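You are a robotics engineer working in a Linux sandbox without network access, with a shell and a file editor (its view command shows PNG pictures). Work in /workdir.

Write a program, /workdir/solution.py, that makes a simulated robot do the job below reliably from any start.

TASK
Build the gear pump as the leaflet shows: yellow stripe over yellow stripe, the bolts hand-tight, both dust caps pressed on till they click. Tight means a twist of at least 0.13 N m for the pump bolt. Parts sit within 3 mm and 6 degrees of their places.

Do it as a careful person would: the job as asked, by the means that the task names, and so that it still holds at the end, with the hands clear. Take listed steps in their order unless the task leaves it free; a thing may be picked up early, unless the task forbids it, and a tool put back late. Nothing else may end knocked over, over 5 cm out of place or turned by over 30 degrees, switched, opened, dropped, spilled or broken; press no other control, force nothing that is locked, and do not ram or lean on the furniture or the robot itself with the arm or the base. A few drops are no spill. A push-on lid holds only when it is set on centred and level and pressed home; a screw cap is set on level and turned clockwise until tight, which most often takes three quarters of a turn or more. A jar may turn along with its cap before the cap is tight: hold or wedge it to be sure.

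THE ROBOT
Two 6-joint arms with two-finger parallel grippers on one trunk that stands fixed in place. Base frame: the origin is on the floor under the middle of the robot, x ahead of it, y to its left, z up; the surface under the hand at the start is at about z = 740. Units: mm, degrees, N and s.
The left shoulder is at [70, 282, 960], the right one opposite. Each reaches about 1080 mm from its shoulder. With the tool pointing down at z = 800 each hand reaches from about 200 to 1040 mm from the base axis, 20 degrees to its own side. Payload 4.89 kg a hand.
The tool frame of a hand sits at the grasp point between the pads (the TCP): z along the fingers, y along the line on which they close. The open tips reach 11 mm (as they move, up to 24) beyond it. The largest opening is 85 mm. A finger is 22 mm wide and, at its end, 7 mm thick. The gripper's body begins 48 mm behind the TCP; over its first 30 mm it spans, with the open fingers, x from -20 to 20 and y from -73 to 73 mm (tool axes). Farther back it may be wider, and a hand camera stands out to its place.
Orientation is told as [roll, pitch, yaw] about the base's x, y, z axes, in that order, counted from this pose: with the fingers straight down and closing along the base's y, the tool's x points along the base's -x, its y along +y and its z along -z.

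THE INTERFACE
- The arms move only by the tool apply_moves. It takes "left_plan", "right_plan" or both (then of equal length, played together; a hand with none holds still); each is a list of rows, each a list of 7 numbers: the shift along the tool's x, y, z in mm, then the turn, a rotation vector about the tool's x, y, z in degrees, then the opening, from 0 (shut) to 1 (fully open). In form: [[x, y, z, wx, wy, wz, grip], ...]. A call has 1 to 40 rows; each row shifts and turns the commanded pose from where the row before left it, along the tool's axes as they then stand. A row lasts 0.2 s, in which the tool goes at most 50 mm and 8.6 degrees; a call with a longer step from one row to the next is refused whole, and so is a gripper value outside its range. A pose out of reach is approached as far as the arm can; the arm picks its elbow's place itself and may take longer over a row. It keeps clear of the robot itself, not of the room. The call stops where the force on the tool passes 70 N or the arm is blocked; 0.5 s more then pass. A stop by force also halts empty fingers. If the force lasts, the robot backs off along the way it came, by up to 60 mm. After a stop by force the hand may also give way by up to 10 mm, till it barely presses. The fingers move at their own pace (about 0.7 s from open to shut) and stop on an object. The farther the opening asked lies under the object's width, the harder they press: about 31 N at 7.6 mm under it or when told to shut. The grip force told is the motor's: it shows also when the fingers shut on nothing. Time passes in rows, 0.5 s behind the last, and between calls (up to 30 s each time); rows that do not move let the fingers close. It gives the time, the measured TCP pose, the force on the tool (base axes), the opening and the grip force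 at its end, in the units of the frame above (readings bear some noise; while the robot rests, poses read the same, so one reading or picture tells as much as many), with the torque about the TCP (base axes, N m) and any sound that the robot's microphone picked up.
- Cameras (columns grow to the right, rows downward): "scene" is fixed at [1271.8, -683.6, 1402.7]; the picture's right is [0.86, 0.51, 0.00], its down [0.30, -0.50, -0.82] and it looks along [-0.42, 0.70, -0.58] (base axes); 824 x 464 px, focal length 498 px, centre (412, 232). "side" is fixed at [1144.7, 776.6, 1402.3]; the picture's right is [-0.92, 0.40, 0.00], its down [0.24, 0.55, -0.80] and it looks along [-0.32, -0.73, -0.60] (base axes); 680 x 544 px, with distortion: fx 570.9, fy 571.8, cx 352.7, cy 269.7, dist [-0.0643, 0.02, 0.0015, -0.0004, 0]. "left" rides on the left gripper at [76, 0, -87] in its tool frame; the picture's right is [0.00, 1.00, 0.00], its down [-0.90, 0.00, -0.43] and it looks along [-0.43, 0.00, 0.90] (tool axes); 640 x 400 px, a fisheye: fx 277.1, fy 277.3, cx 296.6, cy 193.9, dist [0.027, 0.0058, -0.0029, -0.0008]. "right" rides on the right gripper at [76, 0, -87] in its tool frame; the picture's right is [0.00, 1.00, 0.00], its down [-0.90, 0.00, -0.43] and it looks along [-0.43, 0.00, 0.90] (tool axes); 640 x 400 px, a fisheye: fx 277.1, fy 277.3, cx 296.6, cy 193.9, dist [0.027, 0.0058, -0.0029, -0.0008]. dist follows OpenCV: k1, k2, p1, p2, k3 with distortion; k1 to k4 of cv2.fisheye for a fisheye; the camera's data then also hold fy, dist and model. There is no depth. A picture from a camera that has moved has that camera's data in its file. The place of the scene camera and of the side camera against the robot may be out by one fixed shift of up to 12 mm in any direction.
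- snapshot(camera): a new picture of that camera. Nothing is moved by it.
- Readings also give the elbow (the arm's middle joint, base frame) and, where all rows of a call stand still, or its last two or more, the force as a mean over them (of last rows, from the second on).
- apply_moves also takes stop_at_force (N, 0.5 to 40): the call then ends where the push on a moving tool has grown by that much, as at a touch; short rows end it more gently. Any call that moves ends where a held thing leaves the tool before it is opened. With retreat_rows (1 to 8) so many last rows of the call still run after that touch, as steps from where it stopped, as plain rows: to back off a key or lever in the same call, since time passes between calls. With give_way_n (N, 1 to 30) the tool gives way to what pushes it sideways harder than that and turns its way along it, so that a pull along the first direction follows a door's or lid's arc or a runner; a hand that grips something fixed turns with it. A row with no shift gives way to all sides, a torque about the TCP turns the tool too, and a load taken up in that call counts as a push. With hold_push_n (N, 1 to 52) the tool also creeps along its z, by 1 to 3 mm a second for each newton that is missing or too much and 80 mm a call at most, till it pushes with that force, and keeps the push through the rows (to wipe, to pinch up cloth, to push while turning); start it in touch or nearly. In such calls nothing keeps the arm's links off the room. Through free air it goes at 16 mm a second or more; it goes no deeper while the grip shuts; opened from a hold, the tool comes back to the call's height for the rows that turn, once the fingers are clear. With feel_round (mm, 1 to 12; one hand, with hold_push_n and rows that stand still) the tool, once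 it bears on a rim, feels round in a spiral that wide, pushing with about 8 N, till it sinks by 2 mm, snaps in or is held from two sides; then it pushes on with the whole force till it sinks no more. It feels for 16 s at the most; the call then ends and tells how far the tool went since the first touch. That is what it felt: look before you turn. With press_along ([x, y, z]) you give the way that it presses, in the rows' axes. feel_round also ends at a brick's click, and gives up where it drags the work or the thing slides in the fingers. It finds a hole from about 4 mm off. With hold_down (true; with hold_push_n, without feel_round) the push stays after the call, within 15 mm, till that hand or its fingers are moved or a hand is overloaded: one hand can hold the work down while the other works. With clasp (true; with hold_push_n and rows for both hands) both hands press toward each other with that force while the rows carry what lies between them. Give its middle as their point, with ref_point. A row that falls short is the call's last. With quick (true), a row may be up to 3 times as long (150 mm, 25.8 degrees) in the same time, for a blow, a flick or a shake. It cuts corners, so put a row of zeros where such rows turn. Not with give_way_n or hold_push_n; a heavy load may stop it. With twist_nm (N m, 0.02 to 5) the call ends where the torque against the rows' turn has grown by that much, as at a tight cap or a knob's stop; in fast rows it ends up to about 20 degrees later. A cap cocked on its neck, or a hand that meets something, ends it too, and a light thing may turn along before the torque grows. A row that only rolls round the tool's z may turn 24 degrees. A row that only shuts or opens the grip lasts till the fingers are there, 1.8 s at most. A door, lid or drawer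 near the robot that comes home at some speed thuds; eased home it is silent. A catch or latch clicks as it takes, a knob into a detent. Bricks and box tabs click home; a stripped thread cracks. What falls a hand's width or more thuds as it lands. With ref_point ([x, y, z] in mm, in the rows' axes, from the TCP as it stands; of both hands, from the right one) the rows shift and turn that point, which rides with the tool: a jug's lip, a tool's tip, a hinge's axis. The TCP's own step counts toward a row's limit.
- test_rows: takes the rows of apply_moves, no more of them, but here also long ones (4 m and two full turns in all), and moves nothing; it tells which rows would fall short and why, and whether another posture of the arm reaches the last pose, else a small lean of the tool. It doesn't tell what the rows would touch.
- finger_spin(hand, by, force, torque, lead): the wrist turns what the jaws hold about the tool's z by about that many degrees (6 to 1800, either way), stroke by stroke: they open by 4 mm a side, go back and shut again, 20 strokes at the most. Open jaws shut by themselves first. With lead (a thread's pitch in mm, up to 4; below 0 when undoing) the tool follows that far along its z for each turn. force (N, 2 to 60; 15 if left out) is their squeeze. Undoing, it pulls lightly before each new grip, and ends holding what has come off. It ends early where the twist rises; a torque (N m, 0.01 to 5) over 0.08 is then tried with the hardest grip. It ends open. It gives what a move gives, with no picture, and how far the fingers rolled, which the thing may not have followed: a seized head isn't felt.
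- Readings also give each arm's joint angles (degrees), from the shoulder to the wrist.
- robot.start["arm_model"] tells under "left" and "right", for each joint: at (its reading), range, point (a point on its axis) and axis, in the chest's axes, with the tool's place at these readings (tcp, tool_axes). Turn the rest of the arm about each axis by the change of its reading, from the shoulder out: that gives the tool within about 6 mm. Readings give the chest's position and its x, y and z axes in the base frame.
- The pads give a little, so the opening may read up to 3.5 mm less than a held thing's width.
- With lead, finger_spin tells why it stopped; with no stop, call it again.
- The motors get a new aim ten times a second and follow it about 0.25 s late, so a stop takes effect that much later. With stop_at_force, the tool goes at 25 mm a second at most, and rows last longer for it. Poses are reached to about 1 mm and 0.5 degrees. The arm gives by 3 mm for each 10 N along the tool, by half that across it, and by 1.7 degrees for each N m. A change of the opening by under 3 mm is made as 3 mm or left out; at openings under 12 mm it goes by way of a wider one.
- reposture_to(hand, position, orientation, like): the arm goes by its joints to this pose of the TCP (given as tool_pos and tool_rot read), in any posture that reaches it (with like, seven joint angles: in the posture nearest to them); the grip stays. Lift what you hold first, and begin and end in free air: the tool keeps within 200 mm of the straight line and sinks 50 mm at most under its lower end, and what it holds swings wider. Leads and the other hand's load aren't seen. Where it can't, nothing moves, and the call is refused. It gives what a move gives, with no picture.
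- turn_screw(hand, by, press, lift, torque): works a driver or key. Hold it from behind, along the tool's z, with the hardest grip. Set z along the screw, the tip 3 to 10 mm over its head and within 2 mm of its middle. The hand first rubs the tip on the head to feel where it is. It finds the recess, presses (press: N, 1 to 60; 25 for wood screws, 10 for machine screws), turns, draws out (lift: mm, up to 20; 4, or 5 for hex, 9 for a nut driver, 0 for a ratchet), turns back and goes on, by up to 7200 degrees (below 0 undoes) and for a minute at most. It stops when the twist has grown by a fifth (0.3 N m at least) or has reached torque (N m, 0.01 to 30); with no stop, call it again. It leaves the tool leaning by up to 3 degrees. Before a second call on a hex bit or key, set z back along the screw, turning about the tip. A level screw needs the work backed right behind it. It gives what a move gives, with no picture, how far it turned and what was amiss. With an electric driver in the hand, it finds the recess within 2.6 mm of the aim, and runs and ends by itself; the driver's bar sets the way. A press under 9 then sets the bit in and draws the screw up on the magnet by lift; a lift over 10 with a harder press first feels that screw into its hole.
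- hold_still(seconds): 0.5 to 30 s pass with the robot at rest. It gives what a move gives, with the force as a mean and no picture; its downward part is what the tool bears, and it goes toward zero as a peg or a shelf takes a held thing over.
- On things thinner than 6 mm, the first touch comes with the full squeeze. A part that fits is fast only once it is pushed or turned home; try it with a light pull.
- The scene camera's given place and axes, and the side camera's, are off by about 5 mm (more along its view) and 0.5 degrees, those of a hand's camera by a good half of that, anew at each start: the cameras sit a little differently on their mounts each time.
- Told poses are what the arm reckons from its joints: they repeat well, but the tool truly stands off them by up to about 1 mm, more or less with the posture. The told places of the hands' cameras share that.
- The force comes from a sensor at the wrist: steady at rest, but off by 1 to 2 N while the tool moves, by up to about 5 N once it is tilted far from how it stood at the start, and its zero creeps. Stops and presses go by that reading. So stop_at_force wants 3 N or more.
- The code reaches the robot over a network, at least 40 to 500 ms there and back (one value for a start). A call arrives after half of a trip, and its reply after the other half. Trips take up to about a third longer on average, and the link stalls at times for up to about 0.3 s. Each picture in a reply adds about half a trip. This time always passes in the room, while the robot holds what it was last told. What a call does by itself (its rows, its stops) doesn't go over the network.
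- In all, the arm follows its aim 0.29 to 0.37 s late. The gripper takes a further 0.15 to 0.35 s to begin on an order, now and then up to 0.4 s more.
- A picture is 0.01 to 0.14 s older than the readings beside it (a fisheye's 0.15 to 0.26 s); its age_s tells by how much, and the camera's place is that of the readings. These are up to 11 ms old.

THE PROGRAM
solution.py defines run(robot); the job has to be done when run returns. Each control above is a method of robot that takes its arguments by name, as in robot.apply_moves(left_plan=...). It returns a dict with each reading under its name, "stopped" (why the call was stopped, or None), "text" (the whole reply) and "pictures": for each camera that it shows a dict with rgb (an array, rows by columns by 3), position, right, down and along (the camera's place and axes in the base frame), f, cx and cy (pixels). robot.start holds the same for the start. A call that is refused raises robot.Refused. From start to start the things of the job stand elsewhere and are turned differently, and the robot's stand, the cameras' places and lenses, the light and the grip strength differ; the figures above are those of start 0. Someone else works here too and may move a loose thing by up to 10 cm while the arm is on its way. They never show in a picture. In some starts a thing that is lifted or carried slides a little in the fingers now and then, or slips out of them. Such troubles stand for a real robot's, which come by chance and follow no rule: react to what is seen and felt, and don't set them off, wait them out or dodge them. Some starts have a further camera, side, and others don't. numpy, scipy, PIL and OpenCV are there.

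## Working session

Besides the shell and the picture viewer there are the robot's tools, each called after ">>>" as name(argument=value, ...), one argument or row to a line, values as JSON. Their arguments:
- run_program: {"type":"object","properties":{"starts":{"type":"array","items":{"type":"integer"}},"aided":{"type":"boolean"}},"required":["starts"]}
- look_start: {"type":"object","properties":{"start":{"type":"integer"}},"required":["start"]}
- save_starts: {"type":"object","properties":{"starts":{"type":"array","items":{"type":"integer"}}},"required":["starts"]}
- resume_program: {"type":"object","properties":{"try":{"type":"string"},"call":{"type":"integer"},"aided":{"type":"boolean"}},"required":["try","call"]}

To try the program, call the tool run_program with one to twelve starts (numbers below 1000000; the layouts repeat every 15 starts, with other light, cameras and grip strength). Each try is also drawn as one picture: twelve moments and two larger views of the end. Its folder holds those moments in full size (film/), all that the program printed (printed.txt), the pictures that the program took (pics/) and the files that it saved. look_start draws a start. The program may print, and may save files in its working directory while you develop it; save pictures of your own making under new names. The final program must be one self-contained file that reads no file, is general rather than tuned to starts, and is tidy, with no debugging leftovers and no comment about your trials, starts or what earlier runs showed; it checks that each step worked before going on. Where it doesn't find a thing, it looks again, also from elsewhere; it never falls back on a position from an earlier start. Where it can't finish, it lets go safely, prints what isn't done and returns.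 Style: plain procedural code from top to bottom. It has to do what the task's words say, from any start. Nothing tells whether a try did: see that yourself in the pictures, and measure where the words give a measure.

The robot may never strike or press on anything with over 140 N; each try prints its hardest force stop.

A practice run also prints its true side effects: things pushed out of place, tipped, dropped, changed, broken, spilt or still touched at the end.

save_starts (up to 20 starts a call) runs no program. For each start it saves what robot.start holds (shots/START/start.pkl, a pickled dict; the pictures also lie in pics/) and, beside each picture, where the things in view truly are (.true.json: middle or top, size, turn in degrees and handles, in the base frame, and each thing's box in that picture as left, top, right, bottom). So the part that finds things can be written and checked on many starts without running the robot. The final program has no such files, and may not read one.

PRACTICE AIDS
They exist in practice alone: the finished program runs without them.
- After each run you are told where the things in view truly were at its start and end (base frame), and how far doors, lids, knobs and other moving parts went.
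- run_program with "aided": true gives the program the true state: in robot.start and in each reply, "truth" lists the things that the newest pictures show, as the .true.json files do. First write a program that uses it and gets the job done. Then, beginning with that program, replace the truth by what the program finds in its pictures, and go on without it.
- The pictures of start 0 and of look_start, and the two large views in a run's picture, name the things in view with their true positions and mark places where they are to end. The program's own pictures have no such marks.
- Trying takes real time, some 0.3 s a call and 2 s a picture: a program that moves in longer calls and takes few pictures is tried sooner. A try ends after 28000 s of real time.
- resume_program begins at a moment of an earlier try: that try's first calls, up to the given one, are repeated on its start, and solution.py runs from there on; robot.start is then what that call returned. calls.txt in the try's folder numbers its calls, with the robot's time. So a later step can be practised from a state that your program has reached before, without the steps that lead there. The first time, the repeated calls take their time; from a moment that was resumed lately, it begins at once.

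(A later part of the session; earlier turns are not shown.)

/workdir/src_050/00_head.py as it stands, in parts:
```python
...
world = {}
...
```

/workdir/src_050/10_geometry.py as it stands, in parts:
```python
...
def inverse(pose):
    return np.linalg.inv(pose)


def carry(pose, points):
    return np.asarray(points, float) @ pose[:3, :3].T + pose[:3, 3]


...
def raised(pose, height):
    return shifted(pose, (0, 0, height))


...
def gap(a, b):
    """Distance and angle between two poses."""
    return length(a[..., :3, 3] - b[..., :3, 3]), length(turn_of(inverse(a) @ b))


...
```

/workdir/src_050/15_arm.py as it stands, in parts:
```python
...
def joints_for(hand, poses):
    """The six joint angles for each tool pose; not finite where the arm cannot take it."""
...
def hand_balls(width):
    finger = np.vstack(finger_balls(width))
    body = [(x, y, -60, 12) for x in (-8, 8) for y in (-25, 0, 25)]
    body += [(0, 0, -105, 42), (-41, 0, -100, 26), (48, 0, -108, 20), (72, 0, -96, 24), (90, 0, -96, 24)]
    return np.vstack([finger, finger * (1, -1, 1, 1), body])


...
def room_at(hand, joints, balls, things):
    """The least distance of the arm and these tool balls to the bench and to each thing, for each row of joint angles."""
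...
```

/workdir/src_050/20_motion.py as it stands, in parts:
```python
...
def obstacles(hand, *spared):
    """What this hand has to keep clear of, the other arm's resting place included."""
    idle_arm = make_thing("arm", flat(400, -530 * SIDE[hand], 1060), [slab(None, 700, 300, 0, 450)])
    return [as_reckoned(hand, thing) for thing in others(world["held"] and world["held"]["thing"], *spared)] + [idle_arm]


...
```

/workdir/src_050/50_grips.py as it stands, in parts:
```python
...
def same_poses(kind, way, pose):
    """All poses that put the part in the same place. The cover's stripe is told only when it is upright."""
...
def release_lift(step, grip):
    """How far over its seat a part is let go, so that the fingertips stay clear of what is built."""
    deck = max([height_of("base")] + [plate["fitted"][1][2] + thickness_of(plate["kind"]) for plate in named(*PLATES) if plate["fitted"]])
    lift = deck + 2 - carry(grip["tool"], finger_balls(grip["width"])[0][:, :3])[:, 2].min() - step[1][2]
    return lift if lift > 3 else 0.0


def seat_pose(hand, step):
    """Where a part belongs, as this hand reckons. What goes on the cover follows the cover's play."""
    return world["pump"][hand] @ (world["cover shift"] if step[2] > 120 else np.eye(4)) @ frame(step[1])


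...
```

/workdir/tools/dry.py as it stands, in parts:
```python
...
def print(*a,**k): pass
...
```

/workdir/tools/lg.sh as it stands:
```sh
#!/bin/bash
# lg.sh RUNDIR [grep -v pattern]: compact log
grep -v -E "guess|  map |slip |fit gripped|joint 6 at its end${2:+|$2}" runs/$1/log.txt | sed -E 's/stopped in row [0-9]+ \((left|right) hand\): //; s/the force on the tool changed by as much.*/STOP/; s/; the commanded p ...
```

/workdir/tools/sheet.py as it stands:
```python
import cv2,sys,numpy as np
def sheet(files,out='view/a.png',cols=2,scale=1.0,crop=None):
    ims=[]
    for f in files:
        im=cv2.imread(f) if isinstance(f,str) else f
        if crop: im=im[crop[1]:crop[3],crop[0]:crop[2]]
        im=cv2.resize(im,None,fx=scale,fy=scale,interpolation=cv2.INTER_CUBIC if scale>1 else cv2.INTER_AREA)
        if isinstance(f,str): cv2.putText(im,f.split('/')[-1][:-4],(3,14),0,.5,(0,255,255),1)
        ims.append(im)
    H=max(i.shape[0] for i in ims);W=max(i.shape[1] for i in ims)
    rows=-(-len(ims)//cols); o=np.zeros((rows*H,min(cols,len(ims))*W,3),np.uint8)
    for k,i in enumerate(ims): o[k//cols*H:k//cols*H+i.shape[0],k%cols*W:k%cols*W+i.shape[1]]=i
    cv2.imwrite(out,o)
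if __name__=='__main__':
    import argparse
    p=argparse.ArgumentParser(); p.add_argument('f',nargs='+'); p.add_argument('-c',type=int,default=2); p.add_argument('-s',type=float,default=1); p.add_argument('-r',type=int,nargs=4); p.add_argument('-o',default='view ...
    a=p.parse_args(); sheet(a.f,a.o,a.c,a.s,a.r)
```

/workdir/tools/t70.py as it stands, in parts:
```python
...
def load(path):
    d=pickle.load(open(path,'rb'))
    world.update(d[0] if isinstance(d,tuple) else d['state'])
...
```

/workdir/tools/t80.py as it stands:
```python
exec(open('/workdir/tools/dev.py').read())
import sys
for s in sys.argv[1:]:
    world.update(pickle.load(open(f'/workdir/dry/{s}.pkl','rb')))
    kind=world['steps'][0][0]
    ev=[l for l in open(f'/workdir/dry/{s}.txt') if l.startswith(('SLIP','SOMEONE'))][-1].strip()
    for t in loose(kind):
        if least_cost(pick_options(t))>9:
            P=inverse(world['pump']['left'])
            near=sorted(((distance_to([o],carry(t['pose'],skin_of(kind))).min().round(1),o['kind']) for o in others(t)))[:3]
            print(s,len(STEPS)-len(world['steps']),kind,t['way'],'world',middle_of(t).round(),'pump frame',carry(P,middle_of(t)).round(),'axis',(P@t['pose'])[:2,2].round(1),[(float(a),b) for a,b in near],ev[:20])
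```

>>> run_program(
  starts=[155,156,157,158,159,160,161,162,163,164,165,166],
  aided=true,
)

```text
start 155: the program ran to its end; ended at 1695 s after 647 calls; force stops 0; side effects: none; picture: runs/051_start155/film.png
truly, at the start (base frame, mm): bronze bushing middle [707.0, 182.0, 750.0], turned -150.0 degrees; bronze bushing middle [719.0, 229.0, 750.0], turned 76.0 degrees; bronze bushing middle [1045.0, 178.0, 750.0], turned 108.0 degrees; bronze bushing middle [888.0, 295.0, 750.0], turned 32.0 degrees; dowel pin middle [950.0, 281.0, 799.0], turned -90.0 degrees; dowel pin middle [950.0, 241.0, 799.0], turned -90.0 degrees; drive gear middle [762.0, 292.0, 790.0], turned -165.0 degrees; idler gear middle [950.0, 331.0, 813.0], turned -90.0 degrees; wear plate middle [862.0, 390.0, 753.0], turned -90.0 degrees; gear housing middle [827.0, -92.0, 751.0], turned 36.0 degrees; pump cover middle [1119.0, -302.0, 761.0], turned -157.0 degrees; blue dust cap middle [664.0, -93.0, 749.0], turned -21.0 degrees; red dust cap middle [848.0, -196.0, 749.0], turned -21.0 degrees; pump bolt middle [841.0, 196.0, 752.0], turned 142.0 degrees; pump bolt middle [924.0, 164.0, 747.0], turned 49.0 degrees; pump bolt middle [706.0, -5.0, 748.0], turned 59.0 degrees
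truly, at the end (base frame, mm): bronze bushing middle [840.0, 115.0, 800.0], turned -142.0 degrees; bronze bushing middle [840.0, 85.0, 800.0], turned -116.0 degrees; bronze bushing middle [841.0, 85.0, 842.0], turned 11.0 degrees; bronze bushing middle [840.0, 115.0, 842.0], turned -53.0 degrees; dowel pin middle [840.0, 53.0, 815.0], turned -100.0 degrees; dowel pin middle [840.0, 146.0, 815.0], turned -50.0 degrees; drive gear middle [840.0, 115.0, 804.0], turned -143.0 degrees; idler gear middle [840.0, 85.0, 823.0], turned -124.0 degrees; wear plate middle [840.0, 100.0, 806.0], turned -90.0 degrees; gear housing middle [840.0, 99.0, 821.0], turned -90.0 degrees; pump cover middle [841.0, 99.0, 854.0], turned -90.0 degrees; blue dust cap middle [856.0, 99.0, 870.0], turned 16.0 degrees; red dust cap middle [826.0, 99.0, 870.0], turned -141.0 degrees; pump bolt middle [821.0, 58.0, 834.0], turned -157.0 degrees; pump bolt middle [859.0, 142.0, 834.0], turned -4.0 degrees; pump bolt middle [859.0, 58.0, 834.0], turned -116.0 degrees
The pump is built.

start 156: the program ran to its end; ended at 1837 s after 669 calls; force stops 0; side effects: none; picture: runs/051_start156/film.png
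truly, at the start (base frame, mm): bronze bushing middle [611.0, -270.0, 750.0], turned 121.0 degrees; bronze bushing middle [935.0, -238.0, 750.0], turned -169.0 degrees; bronze bushing middle [686.0, -256.0, 750.0], turned -173.0 degrees; bronze bushing middle [742.0, -68.0, 750.0], turned -171.0 degrees; dowel pin middle [750.0, -181.0, 799.0], turned 90.0 degrees; dowel pin middle [750.0, -141.0, 799.0], turned 90.0 degrees; drive gear middle [698.0, -149.0, 790.0], turned 71.0 degrees; idler gear middle [750.0, -231.0, 813.0], turned 90.0 degrees; wear plate middle [838.0, -290.0, 753.0], turned 90.0 degrees; gear housing middle [1053.0, -93.0, 751.0], turned -27.0 degrees; pump cover middle [865.0, 383.0, 761.0], turned 80.0 degrees; blue dust cap middle [732.0, -24.0, 749.0], turned 123.0 degrees; red dust cap middle [716.0, 240.0, 749.0], turned -109.0 degrees; pump bolt middle [940.0, 97.0, 747.0], turned -156.0 degrees; pump bolt middle [686.0, 50.0, 747.0], turned 169.0 degrees; pump bolt middle [1025.0, 252.0, 747.0], turned 53.0 degrees
truly, at the end (base frame, mm): bronze bushing middle [860.0, -15.0, 800.0], turned 69.0 degrees; bronze bushing middle [860.0, 16.0, 842.0], turned -154.0 degrees; bronze bushing middle [860.0, -15.0, 842.0], turned -90.0 degrees; bronze bushing middle [860.0, 15.0, 800.0], turned 3.0 degrees; dowel pin middle [860.0, -46.0, 815.0], turned 85.0 degrees; dowel pin middle [860.0, 46.0, 815.0], turned -31.0 degrees; drive gear middle [860.0, -16.0, 804.0], turned 20.0 degrees; idler gear middle [860.0, 16.0, 823.0], turned 68.0 degrees; wear plate middle [861.0, 0.0, 806.0], turned 90.0 degrees; gear housing middle [860.0, 0.0, 821.0], turned 90.0 degrees; pump cover middle [860.0, 1.0, 854.0], turned 91.0 degrees; blue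 dust cap middle [845.0, 0.0, 870.0], turned -54.0 degrees; red dust cap middle [875.0, 1.0, 870.0], turned 28.0 degrees; pump bolt middle [841.0, -42.0, 834.0], turned -141.0 degrees; pump bolt middle [879.0, -42.0, 834.0], turned -92.0 degrees; pump bolt middle [841.0, 42.0, 834.0], turned 145.0 degrees
The pump is built.

start 157: the program ran to its end; ended at 2433 s after 861 calls; force stops 0; side effects: none; picture: runs/051_start157/film.png
truly, at the start (base frame, mm): bronze bushing middle [658.0, -216.0, 750.0], turned -32.0 degrees; bronze bushing middle [752.0, -165.0, 750.0], turned -18.0 degrees; bronze bushing middle [691.0, -162.0, 750.0], turned 4.0 degrees; bronze bushing middle [863.0, -234.0, 750.0], turned 175.0 degrees; dowel pin middle [750.0, -281.0, 799.0], turned 90.0 degrees; dowel pin middle [750.0, -241.0, 799.0], turned 90.0 degrees; drive gear middle [917.0, -184.0, 790.0], turned 29.0 degrees; idler gear middle [750.0, -331.0, 813.0], turned 90.0 degrees; wear plate middle [838.0, -389.0, 753.0], turned 86.0 degrees; gear housing middle [981.0, 1.0, 751.0], turned 139.0 degrees; pump cover middle [903.0, 193.0, 761.0], turned -59.0 degrees; blue dust cap middle [925.0, 100.0, 749.0], turned -111.0 degrees; red dust cap middle [688.0, 150.0, 749.0], turned -18.0 degrees; pump bolt middle [938.0, -268.0, 747.0], turned -5.0 degrees; pump bolt middle [782.0, -60.0, 747.0], turned 124.0 degrees; pump bolt middle [689.0, -66.0, 747.0], turned 57.0 degrees
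truly, at the end (base frame, mm): bronze bushing middle [860.0, -84.0, 842.0], turned -122.0 degrees; bronze bushing middle [860.0, -85.0, 800.0], turned -162.0 degrees; bronze bushing middle [860.0, -115.0, 800.0], turned -133.0 degrees; bronze bushing middle [860.0, -114.0, 842.0], turned 175.0 degrees; dowel pin middle [860.0, -54.0, 815.0], turned -89.0 degrees; dowel pin middle [860.0, -146.0, 815.0], turned 89.0 degrees; drive gear middle [861.0, -115.0, 804.0], turned 44.0 degrees; idler gear middle [860.0, -84.0, 823.0], turned 79.0 degrees; wear plate middle [860.0, -100.0, 806.0], turned 90.0 degrees; gear housing middle [860.0, -100.0, 821.0], turned 91.0 degrees; pump cover middle [860.0, -99.0, 854.0], turned 90.0 degrees; blue dust cap middle [845.0, -99.0, 870.0], turned -6.0 degrees; red dust cap middle [875.0, -99.0, 870.0], turned -18.0 degrees; pump bolt middle [879.0, -58.0, 834.0], turned 92.0 degrees; pump bolt middle [841.0, -142.0, 834.0], turned -123.0 degrees; pump bolt middle [879.0, -142.0, 834.0], turned 35.0 degrees
Trouble: the bushing has left the fingers
Trouble: the fingers missed the bushing
Trouble: the bolt has left the fingers
The pump is built.

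start 158: the program ran to its end; ended at 1993 s after 713 calls; force stops 1, the hardest at 70 N; side effects: none; picture: runs/051_start158/film.png
truly, at the start (base frame, mm): bronze bushing middle [791.0, -153.0, 750.0], turned 46.0 degrees; bronze bushing middle [689.0, -204.0, 750.0], turned -35.0 degrees; bronze bushing middle [1005.0, -158.0, 750.0], turned -70.0 degrees; bronze bushing middle [604.0, -339.0, 750.0], turned -23.0 degrees; dowel pin middle [750.0, -281.0, 799.0], turned 90.0 degrees; dowel pin middle [750.0, -241.0, 799.0], turned 90.0 degrees; drive gear middle [894.0, -250.0, 790.0], turned -96.0 degrees; idler gear middle [750.0, -331.0, 813.0], turned 90.0 degrees; wear plate middle [838.0, -390.0, 753.0], turned 90.0 degrees; gear housing middle [1008.0, -71.0, 751.0], turned 153.0 degrees; pump cover middle [806.0, 303.0, 761.0], turned 132.0 degrees; blue dust cap middle [879.0, 49.0, 749.0], turned 152.0 degrees; red dust cap middle [719.0, 215.0, 749.0], turned -154.0 degrees; pump bolt middle [768.0, -102.0, 747.0], turned -95.0 degrees; pump bolt middle [876.0, 104.0, 747.0], turned 60.0 degrees; pump bolt middle [705.0, 30.0, 747.0], turned 152.0 degrees
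truly, at the end (base frame, mm): bronze bushing middle [860.0, -84.0, 842.0], turned 135.0 degrees; bronze bushing middle [860.0, -114.0, 842.0], turned 88.0 degrees; bronze bushing middle [860.0, -115.0, 800.0], turned -4.0 degrees; bronze bushing middle [860.0, -85.0, 800.0], turned -25.0 degrees; dowel pin middle [860.0, -54.0, 815.0], turned -96.0 degrees; dowel pin middle [860.0, -145.0, 815.0], turned 83.0 degrees; drive gear middle [860.0, -115.0, 804.0], turned -89.0 degrees; idler gear middle [860.0, -85.0, 823.0], turned 67.0 degrees; wear plate middle [860.0, -100.0, 806.0], turned 90.0 degrees; gear housing middle [860.0, -100.0, 821.0], turned 90.0 degrees; pump cover middle [860.0, -99.0, 854.0], turned 90.0 degrees; blue dust cap middle [845.0, -99.0, 870.0], turned -88.0 degrees; red dust cap middle [875.0, -99.0, 870.0], turned -117.0 degrees; pump bolt middle [879.0, -58.0, 834.0], turned 89.0 degrees; pump bolt middle [841.0, -58.0, 834.0], turned 100.0 degrees; pump bolt middle [879.0, -142.0, 834.0], turned -89.0 degrees
The pump is built.

start 159: the program ran to its end; ended at 1902 s after 654 calls; force stops 0; side effects: none; picture: runs/051_start159/film.png
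truly, at the start (base frame, mm): bronze bushing middle [844.0, -91.0, 750.0], turned -172.0 degrees; bronze bushing middle [983.0, -18.0, 750.0], turned 48.0 degrees; bronze bushing middle [599.0, -189.0, 750.0], turned -130.0 degrees; bronze bushing middle [908.0, -103.0, 750.0], turned 59.0 degrees; dowel pin middle [750.0, -131.0, 799.0], turned 90.0 degrees; dowel pin middle [750.0, -91.0, 799.0], turned 90.0 degrees; drive gear middle [851.0, -337.0, 790.0], turned 85.0 degrees; idler gear middle [750.0, -181.0, 813.0], turned 90.0 degrees; wear plate middle [836.0, -232.0, 753.0], turned 94.0 degrees; gear housing middle [986.0, 205.0, 751.0], turned 129.0 degrees; pump cover middle [868.0, 247.0, 761.0], turned -80.0 degrees; blue dust cap middle [699.0, 167.0, 749.0], turned 44.0 degrees; red dust cap middle [707.0, 255.0, 749.0], turned 23.0 degrees; pump bolt middle [878.0, 350.0, 747.0], turned 96.0 degrees; pump bolt middle [681.0, 354.0, 747.0], turned 122.0 degrees; pump bolt middle [994.0, 418.0, 747.0], turned 51.0 degrees
truly, at the end (base frame, mm): bronze bushing middle [860.0, 65.0, 800.0], turned 156.0 degrees; bronze bushing middle [860.0, 66.0, 842.0], turned 77.0 degrees; bronze bushing middle [860.0, 35.0, 800.0], turned -170.0 degrees; bronze bushing middle [861.0, 35.0, 842.0], turned 68.0 degrees; dowel pin middle [860.0, 96.0, 815.0], turned 92.0 degrees; dowel pin middle [860.0, 4.0, 815.0], turned 114.0 degrees; drive gear middle [860.0, 35.0, 804.0], turned 95.0 degrees; idler gear middle [860.0, 65.0, 823.0], turned 101.0 degrees; wear plate middle [859.0, 50.0, 806.0], turned 90.0 degrees; gear housing middle [860.0, 51.0, 821.0], turned 90.0 degrees; pump cover middle [861.0, 51.0, 854.0], turned 90.0 degrees; blue dust cap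 middle [846.0, 50.0, 870.0], turned -122.0 degrees; red dust cap middle [876.0, 51.0, 870.0], turned -111.0 degrees; pump bolt middle [879.0, 92.0, 834.0], turned 56.0 degrees; pump bolt middle [841.0, 8.0, 834.0], turned -156.0 degrees; pump bolt middle [879.0, 8.0, 834.0], turned -152.0 degrees
The pump is built.

start 160: the program ran to its end; ended at 2208 s after 880 calls; force stops 0; side effects: none; picture: runs/051_start160/film.png
truly, at the start (base frame, mm): bronze bushing middle [587.0, 274.0, 750.0], turned -6.0 degrees; bronze bushing middle [964.0, 185.0, 750.0], turned 91.0 degrees; bronze bushing middle [844.0, 269.0, 750.0], turned 71.0 degrees; bronze bushing middle [646.0, 171.0, 750.0], turned 153.0 degrees; dowel pin middle [950.0, 281.0, 799.0], turned -90.0 degrees; dowel pin middle [950.0, 241.0, 799.0], turned -90.0 degrees; drive gear middle [744.0, 237.0, 790.0], turned -23.0 degrees; idler gear middle [950.0, 331.0, 813.0], turned -90.0 degrees; wear plate middle [862.0, 390.0, 753.0], turned -90.0 degrees; gear housing middle [651.0, -37.0, 751.0], turned 53.0 degrees; pump cover middle [775.0, -218.0, 761.0], turned -36.0 degrees; blue dust cap middle [982.0, 82.0, 749.0], turned -76.0 degrees; red dust cap middle [802.0, -108.0, 749.0], turned 0.0 degrees; pump bolt middle [1015.0, -122.0, 747.0], turned 96.0 degrees; pump bolt middle [1017.0, -361.0, 747.0], turned -73.0 degrees; pump bolt middle [894.0, -244.0, 747.0], turned 40.0 degrees
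truly, at the end (base frame, mm): bronze bushing middle [840.0, 115.0, 800.0], turned 39.0 degrees; bronze bushing middle [840.0, 84.0, 842.0], turned -50.0 degrees; bronze bushing middle [841.0, 114.0, 842.0], turned 79.0 degrees; bronze bushing middle [840.0, 84.0, 800.0], turned -145.0 degrees; dowel pin middle [840.0, 54.0, 815.0], turned -99.0 degrees; dowel pin middle [840.0, 145.0, 815.0], turned -84.0 degrees; drive gear middle [840.0, 115.0, 804.0], turned 0.0 degrees; idler gear middle [840.0, 84.0, 823.0], turned -123.0 degrees; wear plate middle [840.0, 100.0, 806.0], turned -90.0 degrees; gear housing middle [840.0, 99.0, 821.0], turned 90.0 degrees; pump cover middle [840.0, 99.0, 854.0], turned -91.0 degrees; blue dust cap middle [855.0, 99.0, 870.0], turned 13.0 degrees; red dust cap middle [825.0, 100.0, 870.0], turned 62.0 degrees; pump bolt middle [859.0, 142.0, 834.0], turned 26.0 degrees; pump bolt middle [859.0, 58.0, 834.0], turned -112.0 degrees; pump bolt middle [821.0, 142.0, 834.0], turned 125.0 degrees
Trouble: the dowel has left the fingers
Trouble: the fingers missed the dowel
Trouble: the dowel has left the fingers
Trouble: the red cap has left the fingers
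The pump is built.

start 161: the program ran to its end; ended at 2241 s after 762 calls; force stops 0; side effects: none; picture: runs/051_start161/film.png
truly, at the start (base frame, mm): bronze bushing middle [905.0, -125.0, 750.0], turned 75.0 degrees; bronze bushing middle [770.0, -17.0, 750.0], turned -22.0 degrees; bronze bushing middle [1035.0, -103.0, 750.0], turned 11.0 degrees; bronze bushing middle [665.0, -67.0, 750.0], turned 13.0 degrees; dowel pin middle [750.0, -181.0, 799.0], turned 90.0 degrees; dowel pin middle [750.0, -141.0, 799.0], turned 90.0 degrees; drive gear middle [845.0, -155.0, 790.0], turned 92.0 degrees; idler gear middle [750.0, -231.0, 813.0], turned 90.0 degrees; wear plate middle [835.0, -294.0, 753.0], turned 90.0 degrees; gear housing middle [969.0, 223.0, 751.0], turned 80.0 degrees; pump cover middle [1032.0, 42.0, 761.0], turned 93.0 degrees; blue dust cap middle [833.0, 158.0, 749.0], turned -52.0 degrees; red dust cap middle [896.0, 271.0, 749.0], turned -100.0 degrees; pump bolt middle [996.0, 442.0, 747.0], turned 115.0 degrees; pump bolt middle [727.0, 190.0, 747.0], turned 136.0 degrees; pump bolt middle [686.0, 219.0, 747.0], turned 175.0 degrees
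truly, at the end (base frame, mm): bronze bushing middle [860.0, -15.0, 800.0], turned 51.0 degrees; bronze bushing middle [860.0, -16.0, 842.0], turned -165.0 degrees; bronze bushing middle [860.0, 16.0, 800.0], turned 43.0 degrees; bronze bushing middle [860.0, 16.0, 842.0], turned 103.0 degrees; dowel pin middle [860.0, 46.0, 815.0], turned -132.0 degrees; dowel pin middle [860.0, -46.0, 815.0], turned -94.0 degrees; drive gear middle [860.0, -16.0, 804.0], turned 62.0 degrees; idler gear middle [860.0, 16.0, 823.0], turned 67.0 degrees; wear plate middle [861.0, 0.0, 806.0], turned 90.0 degrees; gear housing middle [860.0, -1.0, 821.0], turned 90.0 degrees; pump cover middle [860.0, 0.0, 854.0], turned 91.0 degrees; blue dust cap middle [845.0, -1.0, 870.0], turned -52.0 degrees; red dust cap middle [875.0, 0.0, 870.0], turned -62.0 degrees; pump bolt middle [879.0, -42.0, 834.0], turned 176.0 degrees; pump bolt middle [841.0, -42.0, 834.0], turned -147.0 degrees; pump bolt middle [841.0, 42.0, 834.0], turned 90.0 degrees
Trouble: the drive gear has left the fingers
The pump is built.

start 162: the program ran to its end; ended at 2028 s after 685 calls; force stops 0; side effects: none; picture: runs/051_start162/film.png
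truly, at the start (base frame, mm): bronze bushing middle [728.0, -366.0, 750.0], turned -90.0 degrees; bronze bushing middle [983.0, -103.0, 750.0], turned -145.0 degrees; bronze bushing middle [991.0, 40.0, 750.0], turned -176.0 degrees; bronze bushing middle [857.0, -157.0, 750.0], turned 113.0 degrees; dowel pin middle [750.0, -181.0, 799.0], turned 90.0 degrees; dowel pin middle [750.0, -141.0, 799.0], turned 90.0 degrees; drive gear middle [748.0, -65.0, 790.0], turned 69.0 degrees; idler gear middle [750.0, -231.0, 813.0], turned 90.0 degrees; wear plate middle [839.0, -285.0, 753.0], turned 84.0 degrees; gear housing middle [908.0, 124.0, 751.0], turned -179.0 degrees; pump cover middle [1002.0, 324.0, 761.0], turned 88.0 degrees; blue dust cap middle [769.0, 48.0, 749.0], turned -141.0 degrees; red dust cap middle [886.0, 198.0, 749.0], turned 91.0 degrees; pump bolt middle [737.0, 317.0, 747.0], turned -147.0 degrees; pump bolt middle [721.0, 19.0, 747.0], turned 156.0 degrees; pump bolt middle [701.0, 182.0, 747.0], turned 154.0 degrees
truly, at the end (base frame, mm): bronze bushing middle [860.0, -15.0, 800.0], turned -112.0 degrees; bronze bushing middle [861.0, -15.0, 842.0], turned -102.0 degrees; bronze bushing middle [860.0, 16.0, 842.0], turned 105.0 degrees; bronze bushing middle [860.0, 15.0, 800.0], turned 104.0 degrees; dowel pin middle [860.0, 46.0, 815.0], turned -95.0 degrees; dowel pin middle [860.0, -46.0, 815.0], turned -89.0 degrees; drive gear middle [861.0, -16.0, 804.0], turned 56.0 degrees; idler gear middle [860.0, 15.0, 823.0], turned 68.0 degrees; wear plate middle [860.0, 1.0, 806.0], turned 90.0 degrees; gear housing middle [860.0, 0.0, 821.0], turned 90.0 degrees; pump cover middle [860.0, 0.0, 854.0], turned 91.0 degrees; blue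 dust cap middle [845.0, 0.0, 870.0], turned -163.0 degrees; red dust cap middle [875.0, 1.0, 870.0], turned -138.0 degrees; pump bolt middle [841.0, 42.0, 834.0], turned 92.0 degrees; pump bolt middle [879.0, -42.0, 834.0], turned -92.0 degrees; pump bolt middle [841.0, -42.0, 834.0], turned -157.0 degrees
Trouble: the bushing has left the fingers
The pump is built.

start 163: the program ran to its end; ended at 2318 s after 699 calls; force stops 0; side effects: none; picture: runs/051_start163/film.png
truly, at the start (base frame, mm): bronze bushing middle [774.0, 321.0, 750.0], turned -161.0 degrees; bronze bushing middle [810.0, 244.0, 750.0], turned -59.0 degrees; bronze bushing middle [753.0, 212.0, 750.0], turned 160.0 degrees; bronze bushing middle [706.0, 128.0, 750.0], turned -166.0 degrees; dowel pin middle [950.0, 281.0, 799.0], turned -90.0 degrees; dowel pin middle [950.0, 241.0, 799.0], turned -90.0 degrees; drive gear middle [626.0, 166.0, 790.0], turned 102.0 degrees; idler gear middle [950.0, 331.0, 813.0], turned -90.0 degrees; wear plate middle [864.0, 398.0, 753.0], turned -93.0 degrees; gear housing middle [663.0, 5.0, 751.0], turned 95.0 degrees; pump cover middle [1025.0, -333.0, 761.0], turned -94.0 degrees; blue dust cap middle [735.0, 1.0, 749.0], turned 97.0 degrees; red dust cap middle [759.0, -364.0, 749.0], turned -133.0 degrees; pump bolt middle [822.0, -127.0, 747.0], turned -55.0 degrees; pump bolt middle [829.0, -50.0, 747.0], turned -97.0 degrees; pump bolt middle [864.0, -381.0, 747.0], turned -77.0 degrees
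truly, at the end (base frame, mm): bronze bushing middle [840.0, 85.0, 800.0], turned -127.0 degrees; bronze bushing middle [840.0, 84.0, 842.0], turned -29.0 degrees; bronze bushing middle [840.0, 115.0, 842.0], turned -108.0 degrees; bronze bushing middle [840.0, 115.0, 800.0], turned 175.0 degrees; dowel pin middle [840.0, 54.0, 815.0], turned -94.0 degrees; dowel pin middle [840.0, 146.0, 815.0], turned -110.0 degrees; drive gear middle [841.0, 116.0, 804.0], turned 138.0 degrees; idler gear middle [840.0, 85.0, 823.0], turned -122.0 degrees; wear plate middle [840.0, 100.0, 806.0], turned -90.0 degrees; gear housing middle [840.0, 99.0, 821.0], turned -90.0 degrees; pump cover middle [840.0, 99.0, 854.0], turned -90.0 degrees; blue dust cap middle [855.0, 99.0, 870.0], turned 124.0 degrees; red dust cap middle [825.0, 99.0, 870.0], turned 109.0 degrees; pump bolt middle [859.0, 58.0, 834.0], turned -81.0 degrees; pump bolt middle [859.0, 142.0, 834.0], turned 60.0 degrees; pump bolt middle [821.0, 58.0, 834.0], turned -149.0 degrees
Trouble: the cover has left the fingers
Trouble: the bolt has left the fingers
The pump is built.

start 164: the program ran to its end; ended at 2172 s after 713 calls; force stops 1, the hardest at 70 N; side effects: none; picture: runs/051_start164/film.png
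truly, at the start (base frame, mm): bronze bushing middle [722.0, 186.0, 750.0], turned 81.0 degrees; bronze bushing middle [940.0, -194.0, 750.0], turned 92.0 degrees; bronze bushing middle [1045.0, -240.0, 750.0], turned 49.0 degrees; bronze bushing middle [871.0, -196.0, 750.0], turned 132.0 degrees; dowel pin middle [750.0, -181.0, 799.0], turned 90.0 degrees; dowel pin middle [750.0, -141.0, 799.0], turned 90.0 degrees; drive gear middle [746.0, -33.0, 790.0], turned 177.0 degrees; idler gear middle [750.0, -231.0, 813.0], turned 90.0 degrees; wear plate middle [838.0, -290.0, 753.0], turned 90.0 degrees; gear housing middle [941.0, 151.0, 751.0], turned -51.0 degrees; pump cover middle [995.0, 290.0, 761.0], turned -68.0 degrees; blue dust cap middle [823.0, 239.0, 749.0], turned 74.0 degrees; red dust cap middle [699.0, 129.0, 749.0], turned -31.0 degrees; pump bolt middle [691.0, 355.0, 747.0], turned -48.0 degrees; pump bolt middle [684.0, 54.0, 747.0], turned -135.0 degrees; pump bolt middle [1007.0, 28.0, 747.0], turned 82.0 degrees
truly, at the end (base frame, mm): bronze bushing middle [860.0, -15.0, 842.0], turned -6.0 degrees; bronze bushing middle [860.0, 15.0, 800.0], turned 115.0 degrees; bronze bushing middle [860.0, 15.0, 842.0], turned 48.0 degrees; bronze bushing middle [860.0, -15.0, 800.0], turned 103.0 degrees; dowel pin middle [860.0, 46.0, 815.0], turned -105.0 degrees; dowel pin middle [860.0, -46.0, 815.0], turned -75.0 degrees; drive gear middle [860.0, -15.0, 804.0], turned 162.0 degrees; idler gear middle [860.0, 15.0, 823.0], turned 69.0 degrees; wear plate middle [860.0, 0.0, 806.0], turned 90.0 degrees; gear housing middle [861.0, 0.0, 821.0], turned -90.0 degrees; pump cover middle [860.0, -1.0, 854.0], turned 90.0 degrees; blue dust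 cap middle [845.0, -1.0, 870.0], turned -147.0 degrees; red dust cap middle [875.0, 0.0, 870.0], turned -50.0 degrees; pump bolt middle [841.0, 42.0, 834.0], turned 151.0 degrees; pump bolt middle [841.0, -42.0, 834.0], turned -169.0 degrees; pump bolt middle [879.0, -42.0, 834.0], turned 175.0 degrees
Trouble: the blue cap has left the fingers
The pump is built.

start 165: the program ran to its end; ended at 1717 s after 624 calls; force stops 0; side effects: none; picture: runs/051_start165/film.png
truly, at the start (base frame, mm): bronze bushing middle [739.0, -76.0, 750.0], turned -115.0 degrees; bronze bushing middle [863.0, -404.0, 750.0], turned 4.0 degrees; bronze bushing middle [977.0, -185.0, 750.0], turned 53.0 degrees; bronze bushing middle [686.0, -258.0, 750.0], turned 57.0 degrees; dowel pin middle [750.0, -181.0, 799.0], turned 90.0 degrees; dowel pin middle [750.0, -141.0, 799.0], turned 90.0 degrees; drive gear middle [740.0, 52.0, 790.0], turned 132.0 degrees; idler gear middle [750.0, -231.0, 813.0], turned 90.0 degrees; wear plate middle [841.0, -288.0, 753.0], turned 89.0 degrees; gear housing middle [950.0, 172.0, 751.0], turned 123.0 degrees; pump cover middle [940.0, 342.0, 761.0], turned 95.0 degrees; blue dust cap middle [628.0, 307.0, 749.0], turned -109.0 degrees; red dust cap middle [758.0, -11.0, 749.0], turned -148.0 degrees; pump bolt middle [680.0, 207.0, 747.0], turned -177.0 degrees; pump bolt middle [852.0, 314.0, 747.0], turned -1.0 degrees; pump bolt middle [971.0, 54.0, 747.0], turned -9.0 degrees
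truly, at the end (base frame, mm): bronze bushing middle [860.0, -15.0, 800.0], turned 41.0 degrees; bronze bushing middle [860.0, 15.0, 800.0], turned 19.0 degrees; bronze bushing middle [860.0, 15.0, 842.0], turned 82.0 degrees; bronze bushing middle [860.0, -16.0, 842.0], turned 140.0 degrees; dowel pin middle [860.0, 46.0, 815.0], turned -98.0 degrees; dowel pin middle [860.0, -46.0, 815.0], turned -78.0 degrees; drive gear middle [860.0, -16.0, 804.0], turned 126.0 degrees; idler gear middle [860.0, 15.0, 823.0], turned 68.0 degrees; wear plate middle [860.0, 0.0, 806.0], turned 90.0 degrees; gear housing middle [860.0, -1.0, 821.0], turned 90.0 degrees; pump cover middle [860.0, 0.0, 854.0], turned 91.0 degrees; blue dust cap middle [845.0, 0.0, 870.0], turned 57.0 degrees; red dust cap middle [875.0, 0.0, 870.0], turned -125.0 degrees; pump bolt middle [879.0, -42.0, 834.0], turned -81.0 degrees; pump bolt middle [879.0, 42.0, 834.0], turned 68.0 degrees; pump bolt middle [841.0, -42.0, 834.0], turned -149.0 degrees
The pump is built.

start 166: the program ran to its end; ended at 1803 s after 663 calls; force stops 0; side effects: none; picture: runs/051_start166/film.png
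truly, at the start (base frame, mm): bronze bushing middle [714.0, -25.0, 750.0], turned -63.0 degrees; bronze bushing middle [675.0, -264.0, 750.0], turned -144.0 degrees; bronze bushing middle [971.0, -20.0, 750.0], turned 151.0 degrees; bronze bushing middle [669.0, -82.0, 750.0], turned -86.0 degrees; dowel pin middle [750.0, -181.0, 799.0], turned 90.0 degrees; dowel pin middle [750.0, -141.0, 799.0], turned 90.0 degrees; drive gear middle [911.0, -225.0, 790.0], turned -85.0 degrees; idler gear middle [750.0, -231.0, 813.0], turned 90.0 degrees; wear plate middle [838.0, -290.0, 753.0], turned 90.0 degrees; gear housing middle [1087.0, 161.0, 751.0], turned -118.0 degrees; pump cover middle [963.0, 398.0, 761.0], turned 0.0 degrees; blue dust cap middle [702.0, 229.0, 749.0], turned 68.0 degrees; red dust cap middle [678.0, 186.0, 749.0], turned -62.0 degrees; pump bolt middle [794.0, -45.0, 747.0], turned -177.0 degrees; pump bolt middle [995.0, 43.0, 747.0], turned 132.0 degrees; pump bolt middle [647.0, 271.0, 747.0], turned 156.0 degrees
truly, at the end (base frame, mm): bronze bushing middle [860.0, -15.0, 800.0], turned -48.0 degrees; bronze bushing middle [675.0, -264.0, 750.0], turned -144.0 degrees; bronze bushing middle [860.0, 16.0, 800.0], turned -58.0 degrees; bronze bushing middle [669.0, -82.0, 750.0], turned -86.0 degrees; dowel pin middle [860.0, 46.0, 815.0], turned -111.0 degrees; dowel pin middle [860.0, -46.0, 815.0], turned -75.0 degrees; drive gear middle [860.0, -15.0, 804.0], turned -79.0 degrees; idler gear middle [859.0, 16.0, 823.0], turned 64.0 degrees; wear plate middle [859.0, 0.0, 806.0], turned 90.0 degrees; gear housing middle [1171.0, 139.0, 751.0], turned -119.0 degrees; pump cover middle [963.0, 398.0, 761.0], turned 0.0 degrees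; blue dust cap middle [702.0, 229.0, 749.0], turned 68.0 degrees; red dust cap middle [678.0, 186.0, 749.0], turned -62.0 degrees; pump bolt middle [645.0, 449.0, 747.0], turned 34.0 degrees; pump bolt middle [895.0, 275.0, 748.0], turned 177.0 degrees; pump bolt middle [647.0, 271.0, 747.0], turned 156.0 degrees
Trouble: no grip on the housing
Trouble: no grip on the housing
Trouble: no grip on the housing
Trouble: no grip on the housing
Trouble: no grip on the housing
Trouble: no grip on the housing
Trouble: no grip on the housing
Trouble: no grip on the housing
Trouble: no grip on the housing
Trouble: no grip on the housing
Trouble: no grip on the housing
Trouble: no grip on the housing
Stopped: too many attempts at the housing
Not done: housing, bushing, bushing, cover, bolt, bolt, bolt, bolt, red cap, blue cap
```

```bash
cd /workdir; cat dry/c.out; for s in 158 164; do grep -B4 -A3 -E '!! .*stopped' runs/051_start$s/log.txt | grep -v guess | grep -B4 -A3 -E "!! .*(70|pass)" | cut -c1-330; echo; done; W=200 tools/lg.sh 051_start166 "gripped|in hand|felt|touch" | head -90
```

```text
300 046_start131 FAIL 14 too many attempts at the bolt plans 24 events 3 cpu 379 [(14, 'no grip on the bolt @ place_part>move_part'), (14, 'too many attempts at the bolt @ do_step')]
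 265    578    slip [-0.32 -0.36 -0.25] [ 0.04 -0.1  -0.05]
 269    587    in hand [-0.13  0.02  0.   -0.09 -0.19] 0.85 wide [-0.37  0.37  0.16 -1.09 -0.27] 0.88 width 58.1
 269    587    true in hand: world [ 0.15 -0.21  0.47] tool [ 0.1   0.15 -0.5 ] tilt 0 
 273    601    felt left -0.3 force [ 0.5 -0.4  1.2] moment [-0.03 -0.21 -0.21] off [-0.4  -0.71] stopped in row 6 (right hand): the force on the tool changed by as much as was asked; the commanded pose now lies on the row's line, as far along as the tool got
 277    608    !! apply_moves stopped: stopped in row 10 (right hand): the force on the tool passed its limit at 70 N (the readings are from after the stop); the commanded pose is now the measured one heard: None 
 277    611    touch right over 0.3
 278    613 STEP 5 idler gear cpu 93
 278    613   plan idler gear [ 750.92 -330.51  813.  ] upright fit right tilt 20 cost 0.5  [860.23 -83.58 792.72]

 581   1745    slip [-0.64 -0.05 -0.05] [-0.02  0.3  -0.32]
 585   1756    in hand [-0.19 -0.02  0.   -0.04  0.05] 0.86 wide [-0.07 -0.84  1.19  0.89  0.05] 0.89 width 9.1
 585   1756    true in hand: world [-0.13  0.84  0.46] tool [-0.66  0.67  0.16] tilt 0 
 588   1766    felt left -0.4 force [-0.2  0.3  0.4] moment [-0.16  0.16 -0.04] off [0.1  0.07] None
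 590   1768    !! apply_moves stopped: stopped in row 17 (right hand): the force on the tool passed its limit at 70 N (the readings are from after the stop); the commanded pose is now the measured one heard: None 
 590   1772    ease down stopped [ 3.39  4.44 -1.64] [0.5 0.3 0.9]
 594   1782    touch right over -0.2
 596   1786    spin tilt 0.0 [16.9  59.99 36.11 96.1  90.    1.33]

 49 94 leaflet [(array([551., -16.]), np.float32(0.51), np.float64(0.64)), (array([485., 96.]), np.float32(0.21), np.float64(0.09)), (array([517., -116.]), np.float32(0.15), np.float64(0.21)), (array(
 73 141 calibrated right [0.93 -0.94 3.84] [-0.22 0.17 -0.01] [859.39 0.62 739.72] 90.11855505135007 0.9845085470085471
 98 192 calibrated left [-2.44 1.22 3.03] [-0.41 0.08 0.3] [859.8 0.15 739.2] 89.83569555799576 0.986096256684492
 98 192 stripe 0.007068814835975749 -0.11340451422884675
 104 204 leaflet [(array([553., -17.]), np.float32(0.51), np.float64(0.68)), (array([493., 94.]), np.float32(0.22), np.float64(0.07)), (array([518., -111.]), np.float32(0.15), np.float64(0.23)), (arra
 105 219 STEP -1 bushing cpu 27
 124 267 found bushing upright 740.0 [970.95 -19.25 750.] axis [-0. 0. 1.] merit 0.38 share 0.83 False true [971. -20. 750.]
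 124 267 plan housing [1085.59 161.59 751.] upright drag left tilt 49 cost 8.6 [-95.26 55. 0.]
 127 286 shove: moved 81.3 2.7 true [1171. 139. 751.]
 127 286 plan bolt [793.9 -45.12 747.78] lying fetch left tilt 32 cost 5.4 lying [626. 482.91 744.6]
 130 302 close in 55.0 lying [793.82 -45.27 747.78] moved 0.2 0.1 true [794. -45. 747.] tilt 85
 133 308 close in 22 lying [794.08 -45.35 747.78] moved 0.2 0.3 true [794. -45. 747.] tilt 85
 144 338 plan bushing [970.95 -19.25 750.] upright fetch right tilt 36 cost 4.9 upright [670. -450. 740.]
 148 359 close in 55.0 upright [970.56 -19.25 750.] moved 0.4 0.0 true [971. -20. 750.]
 151 364 close in 22 upright [970.3 -18.46 750.] moved 1.0 0.0 true [971. -20. 750.]
 162 393 plan bolt [993.6 42.73 747.78] lying sweep left tilt 40 cost 13.7 [0.34 120. -0.]
 167 419 shove: moved 0.9 0.6 true [995. 43. 747.] tilt 85
 191 482 found bolt lying 740.0 [997.41 70.87 747.78] axis [0.9 0.43 0.08] merit 0.35 share 0.59 False true [998. 71. 747.] tilt 85
 212 561 found housing upright 740.0 [1170.63 139. 751.] axis [0. -0. 1.] merit 0.79 share 0.94 False true [1171. 139. 751.]
 212 561 TROUBLE no grip on the housing @ move_part
 233 622 found housing upright 740.0 [1170.63 138.88 751.] axis [0. -0. 1.] merit 0.77 share 0.93 False true [1171. 139. 751.]
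 233 622 TROUBLE no grip on the housing @ move_part
 234 627 plan bolt [997.41 70.87 747.78] lying swing left tilt 33 cost 9.7 [964.32 79.05 744.6]
 238 655 close in 55.0 lying [997.29 70.69 747.78] moved 0.3 0.1 true [998. 71. 747.] tilt 85
 241 660 close in 22 lying [997.08 70.94 747.78] moved 0.8 0.9 true [998. 71. 747.] tilt 85
 265 720 found bolt lying 740.0 [997.73 61.79 747.78] axis [0.89 -0.45 0.08] merit 0.31 share 0.55 False true [998. 62. 747.] tilt 85
 265 720 plan bolt [997.73 61.79 747.78] lying fetch left tilt 30 cost 6.9 lying [895. 237. 744.6]
 268 738 close in 55.0 lying [997.68 62.2 747.78] moved 0.5 0.1 true [998. 62. 747.] tilt 85
 271 744 close in 22 lying [998.05 61.95 747.78] moved 0.6 0.4 true [998. 62. 747.] tilt 85
 304 854 found housing upright 740.0 [1170.37 138.89 751.] axis [0. -0. 1.] merit 0.77 share 0.92 False true [1171. 139. 751.]
 304 854 TROUBLE no grip on the housing @ move_part
 325 917 found housing upright 740.0 [1170.59 138.95 751.] axis [0. -0. 1.] merit 0.78 share 0.94 False true [1171. 139. 751.]
 325 917 TROUBLE no grip on the housing @ move_part
 346 980 found housing upright 740.0 [1170.46 139.04 751.] axis [0. -0. 1.] merit 0.77 share 0.93 False true [1171. 139. 751.]
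 346 980 TROUBLE no grip on the housing @ move_part
 367 1042 found housing upright 740.0 [1170.8 138.99 751.] axis [0. -0. 1.] merit 0.79 share 0.94 False true [1171. 139. 751.]
 367 1042 TROUBLE no grip on the housing @ move_part
 368 1048 STEP 0 bushing cpu 198
 368 1048 plan bushing [713.71 -24.84 750.] upright fit left tilt 10 cost 1.6 [859.75 -15.35 789.2]
 371 1060 close in 55.0 upright [713.37 -24.03 750.] moved 0.9 0.0 true [714. -25. 750.]
 374 1065 close in 22 upright [713.21 -23.83 750.] moved 1.1 0.0 true [714. -25. 750.]
 386 1085 !! apply_moves stopped: it sank and bears again, or is held from two sides
 391 1100 STEP 1 bushing cpu 204
 391 1100 plan bushing [670. -450. 750.] upright fit right tilt 20 cost 2.0 [859.36 16.12 789.72]
 395 1114 close in 55.0 upright [670.33 -450.4 750.] moved 0.5 0.0 true [670. -451. 750.]
 398 1120 close in 22 upright [669.88 -450.05 750.] moved 0.1 0.0 true [670. -451. 750.]
 415 1158 STEP 2 dowel cpu 209
 415 1158 plan dowel [748.58 -140.62 799.] upright fit right tilt 10 cost 1.5 [859.49 -45.38 789.72]
 418 1169 close in 55.0 upright [749.61 -139.78 799.] moved 1.3 0.0 true [750. -141. 799.]
 421 1174 close in 22 upright [749.48 -140.11 799.] moved 1.0 0.0 true [750. -141. 799.]
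 437 1213 STEP 3 dowel cpu 213
 437 1213 plan dowel [750.08 -181.12 799.] upright fit right tilt 20 cost 1.8 [859.3 46.62 789.72]
 440 1222 close in 55.0 upright [750.26 -180.06 799.] moved 1.1 0.0 true [750. -181. 799.]
 443 1227 close in 22 upright [749.99 -180.4 799.] moved 0.7 0.0 true [750. -181. 799.]
 459 1266 STEP 4 wear plate cpu 216
 459 1266 plan wear plate [837.49 -289.6 753.] upright fit right tilt 36 cost 3.3 [859.39 0.62 801.72]
 462 1274 close in 55.0 upright [837.49 -289.45 753.] moved 0.2 0.1 true [838. -290. 753.]
 465 1279 close in 22 upright [837.5 -289.18 753.] moved 0.4 0.1 true [838. -290. 753.]
 482 1324 STEP 5 idler gear cpu 219
 482 1324 plan idler gear [748.58 -230.62 813.] upright fit right tilt 20 cost 0.6 [859.36 16.12 791.72]
 485 1331 close in 55.0 upright [749.13 -229.92 813.] moved 0.9 0.0 true [750. -231. 813.]
 488 1336 close in 22 upright [750.36 -229.78 813.] moved 2.0 0.0 true [750. -231. 813.]
 504 1376 STEP 6 drive gear cpu 222
 504 1376 plan drive gear [909.45 -224.52 790.] upright fit right tilt 28 cost 0.9 [859.42 -14.88 753.72]
 507 1383 close in 55.0 upright [910.42 -223.06 790.] moved 1.8 0.0 true [911. -225. 790.]
 510 1388 close in 22 upright [910.86 -224.42 790.] moved 1.4 0.0 true [911. -225. 790.]
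 532 1439 STEP 7 housing cpu 224
 555 1517 found housing upright 740.0 [1170.66 138.98 751.] axis [0. -0. 1.] merit 0.76 share 0.93 False true [1171. 139. 751.]
 555 1517 TROUBLE no grip on the housing @ place_part>move_part
 576 1571 found housing upright 740.0 [1170.42 139.08 751.] axis [0. -0. 1.] merit 0.78 share 0.94 False true [1171. 139. 751.]
 576 1571 TROUBLE no grip on the housing @ place_part>move_part
 597 1626 found housing upright 740.0 [1170.5 139.17 751.] axis [0. -0. 1.] merit 0.77 share 0.93 False true [1171. 139. 751.]
 597 1626 TROUBLE no grip on the housing @ place_part>move_part
 618 1680 found housing upright 740.0 [1170.44 138.89 751.] axis [0. -0. 1.] merit 0.79 share 0.95 False true [1171. 139. 751.]
 618 1680 TROUBLE no grip on the housing @ place_part>move_part
 639 1735 found housing upright 740.0 [1170.57 139.11 751.] axis [0. -0. 1.] merit 0.78 share 0.93 False true [1171. 139. 751.]
 639 1735 TROUBLE no grip on the housing @ place_part>move_part
 660 1789 found housing upright 740.0 [1170.8 138.99 751.] axis [0. -0. 1.] merit 0.76 share 0.94 False true [1171. 139. 751.]
 660 1789 TROUBLE no grip on the housing @ place_part>move_part
 661 1795 TROUBLE too many attempts at the housing @ build>do_step>do_step
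 663 1802 END 10 left; pics 165 cpu 266
```

```bash
cd /workdir; for s in $(seq 155 165); do echo -n "$s: "; awk '/STEP 11/,/STEP 15/' runs/051_start$s/log.txt | grep -E "touch|ease down" | sed -E 's/.*over //; s/.*ease down/ED/' | tr '\n' ' '; echo; done
```

```text
155:  409    807    feel_round [-0.28 -1.95 -3.3 ] {'stopped': None, 't': 806.6, 'the left tool went since the first touch': [0.0, -2.0, -0.1]} -0.6 -6.6 -0.7 -6.5 -0.6 -6.6 -0.5 -6.5 
156: -0.8 -6.7 -0.2 -6.5 -0.3 -6.4 -0.7 -6.8 
157: ED stopped [ 0.67 11.66 -1.63] [-0.3  0.4  1. ] -0.4 -6.5 -0.8 -6.6 -0.7 -6.9 -0.6 -6.8 
158: -0.4 -6.5 -0.5 -6.3 -0.5 -6.5 -0.5 -6.7 
159: -0.8 -6.8 -0.7 -6.5 -0.6 -6.8 -0.6 -6.7 
160: -0.2 -6.6 -0.5 -6.6 -0.0 -6.3 -0.5 -6.7 
161: -0.3 -6.6 ED stopped [ 8.78 -8.72 -3.52] [0.9 0.3 1.1] -0.1 -6.1 -0.1 -6.0 -0.5 -6.6 
162: -0.5 -6.4 -0.3 -6.4 -0.4 -6.4 -0.4 -6.4 
163: ED stopped [  7.77 -10.1    0.17] [ 1.4  0.1 -0.8] -0.3 -6.3 -0.4 -6.3 -0.3 -6.3 -0.3 -6.5 
164: 0.3 -6.3 -0.4 -6.3 -0.1 -6.2 ED stopped [ 3.39  4.44 -1.64] [0.5 0.3 0.9] -0.2 -6.0 
165: -0.7 -6.5 -0.2 -6.3 -0.2 -6.2 -0.5 -6.9 
```

```bash
cd /workdir; for s in 157 161 163 164; do grep -B3 "ease down" runs/051_start$s/log.txt | cut -c1-250 | grep -E "felt|ease"; n=$(grep "ease down" runs/051_start$s/log.txt | awk '{print $1}'); ls runs/051_start$s/s0*.pkl | awk -F's0' -v n=$n '{k=$NF+0; if (k<n) last=$0} END {print last}'; done > /tmp/ed.txt; cat /tmp/ed.txt; cat > tools/t82.py <<'EOF'
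exec(open('/workdir/tools/dev.py').read())
import sys
for f in sys.argv[1:]:
    world.update(pickle.load(open(f,'rb'))['state'])
    hand,held,step=world['busy'],world['held'],world['steps'][0]
    seats=same_poses('bolt','upright',seat_pose(hand,step))
    seat=seats[np.argmin(gap(seats,world['aim'][hand]@held['pose'])[1])]
    lift=release_lift(step,held['grip'])
    start=raised(seat,lift)@inverse(held['pose']); off=seat@held['grip']['off']
    P=inverse(seat)
    def c(t): return [carry(P@t,(x,0,24.4))[[0,2]].round(1)-(0,58.7) for x in (-11,11)], 'tilt %.0f'%np.degrees(np.arccos(-t[2,2]))
    print(f[5:],step[1],'lift %.1f'%lift,'start',c(start),'off',c(off),'start-off',(start-off)[:3,3].round(1),'u in pump',(inverse(world['pump'][hand])@seat)[:2,0].round(2)*-1,'room',room_at(hand,joints_for(hand,off[None]),hand_balls(14),obstacles(hand)).min().round(1))
EOF
python tools/t82.py $(grep pkl /tmp/ed.txt); python tools/t80.py 300
```

```text
 616   1428    felt left -1.1 force [ 0.3  1.1 -0.6] moment [-0.23  0.    0.05] off [ 0.01 -0.03] None
 618   1432    ease down stopped [ 0.67 11.66 -1.63] [-0.3  0.4  1. ]
runs/051_start157/s0613.pkl
 569   1459    felt left -0.4 force [ 0.1 -0.4  0.3] moment [0.33 0.39 0.06] off [0.54 0.16] None
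 571   1462    ease down stopped [ 8.78 -8.72 -3.52] [0.9 0.3 1.1]
runs/051_start161/s0566.pkl
 434   1052    felt left 0.3 force [-0.2  0.1  0.1] moment [-0.03  0.07  0.  ] off [ 0.19 -0.42] None
 436   1056    ease down stopped [  7.77 -10.1    0.17] [ 1.4  0.1 -0.8]
runs/051_start163/s0431.pkl
 588   1766    felt left -0.4 force [-0.2  0.3  0.4] moment [-0.16  0.16 -0.04] off [0.1  0.07] None
 590   1772    ease down stopped [ 3.39  4.44 -1.64] [0.5 0.3 0.9]
runs/051_start164/s0585.pkl
051_start157/s0613.pkl (-42, -19, 62) lift 29.0 start ([array([ 7.3, 17.9]), array([-7.6,  1.7])], 'tilt 47') off ([array([-11.,  12.]), array([-30.4,   1.7])], 'tilt 28') start-off [-0.  14.1 -2. ] u in pump [-1. -0.] room 10.2
051_start161/s0566.pkl (42, 19, 62) lift 26.9 start ([array([ 7.4, 20.2]), array([-5.1,  2.1])], 'tilt 55') off ([array([-11.,  12.]), array([-30.4,   1.7])], 'tilt 28') start-off [ 9.4 -9.3 -3.3] u in pump [0.7  0.71] room 10.2
051_start163/s0431.pkl (-42, -19, 62) lift 37.9 start ([array([ 5.5, 11.5]), array([-14.4,   2.2])], 'tilt 25') off ([array([-11.,  12.]), array([-30.4,   1.7])], 'tilt 28') start-off [ 10.6 -13.8   0.6] u in pump [-0.79 -0.61] room 10.5
051_start164/s0585.pkl (-42, 19, 62) lift 26.9 start ([array([ 7.2, 19.6]), array([-5.3,  1.5])], 'tilt 55') off ([array([-11.,  12.]), array([-30.4,   1.7])], 'tilt 28') start-off [ 9.1  9.3 -4. ] u in pump [-0.71  0.7 ] room 10.7
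300 14 bolt lying world [858.   8. 756.] pump frame [ 8.  3. 16.] axis [-0.7 -0.7] [(0.9, 'base'), (5.1, 'drive gear'), (22.6, 'bushing')] SLIP bolt lying [829
```

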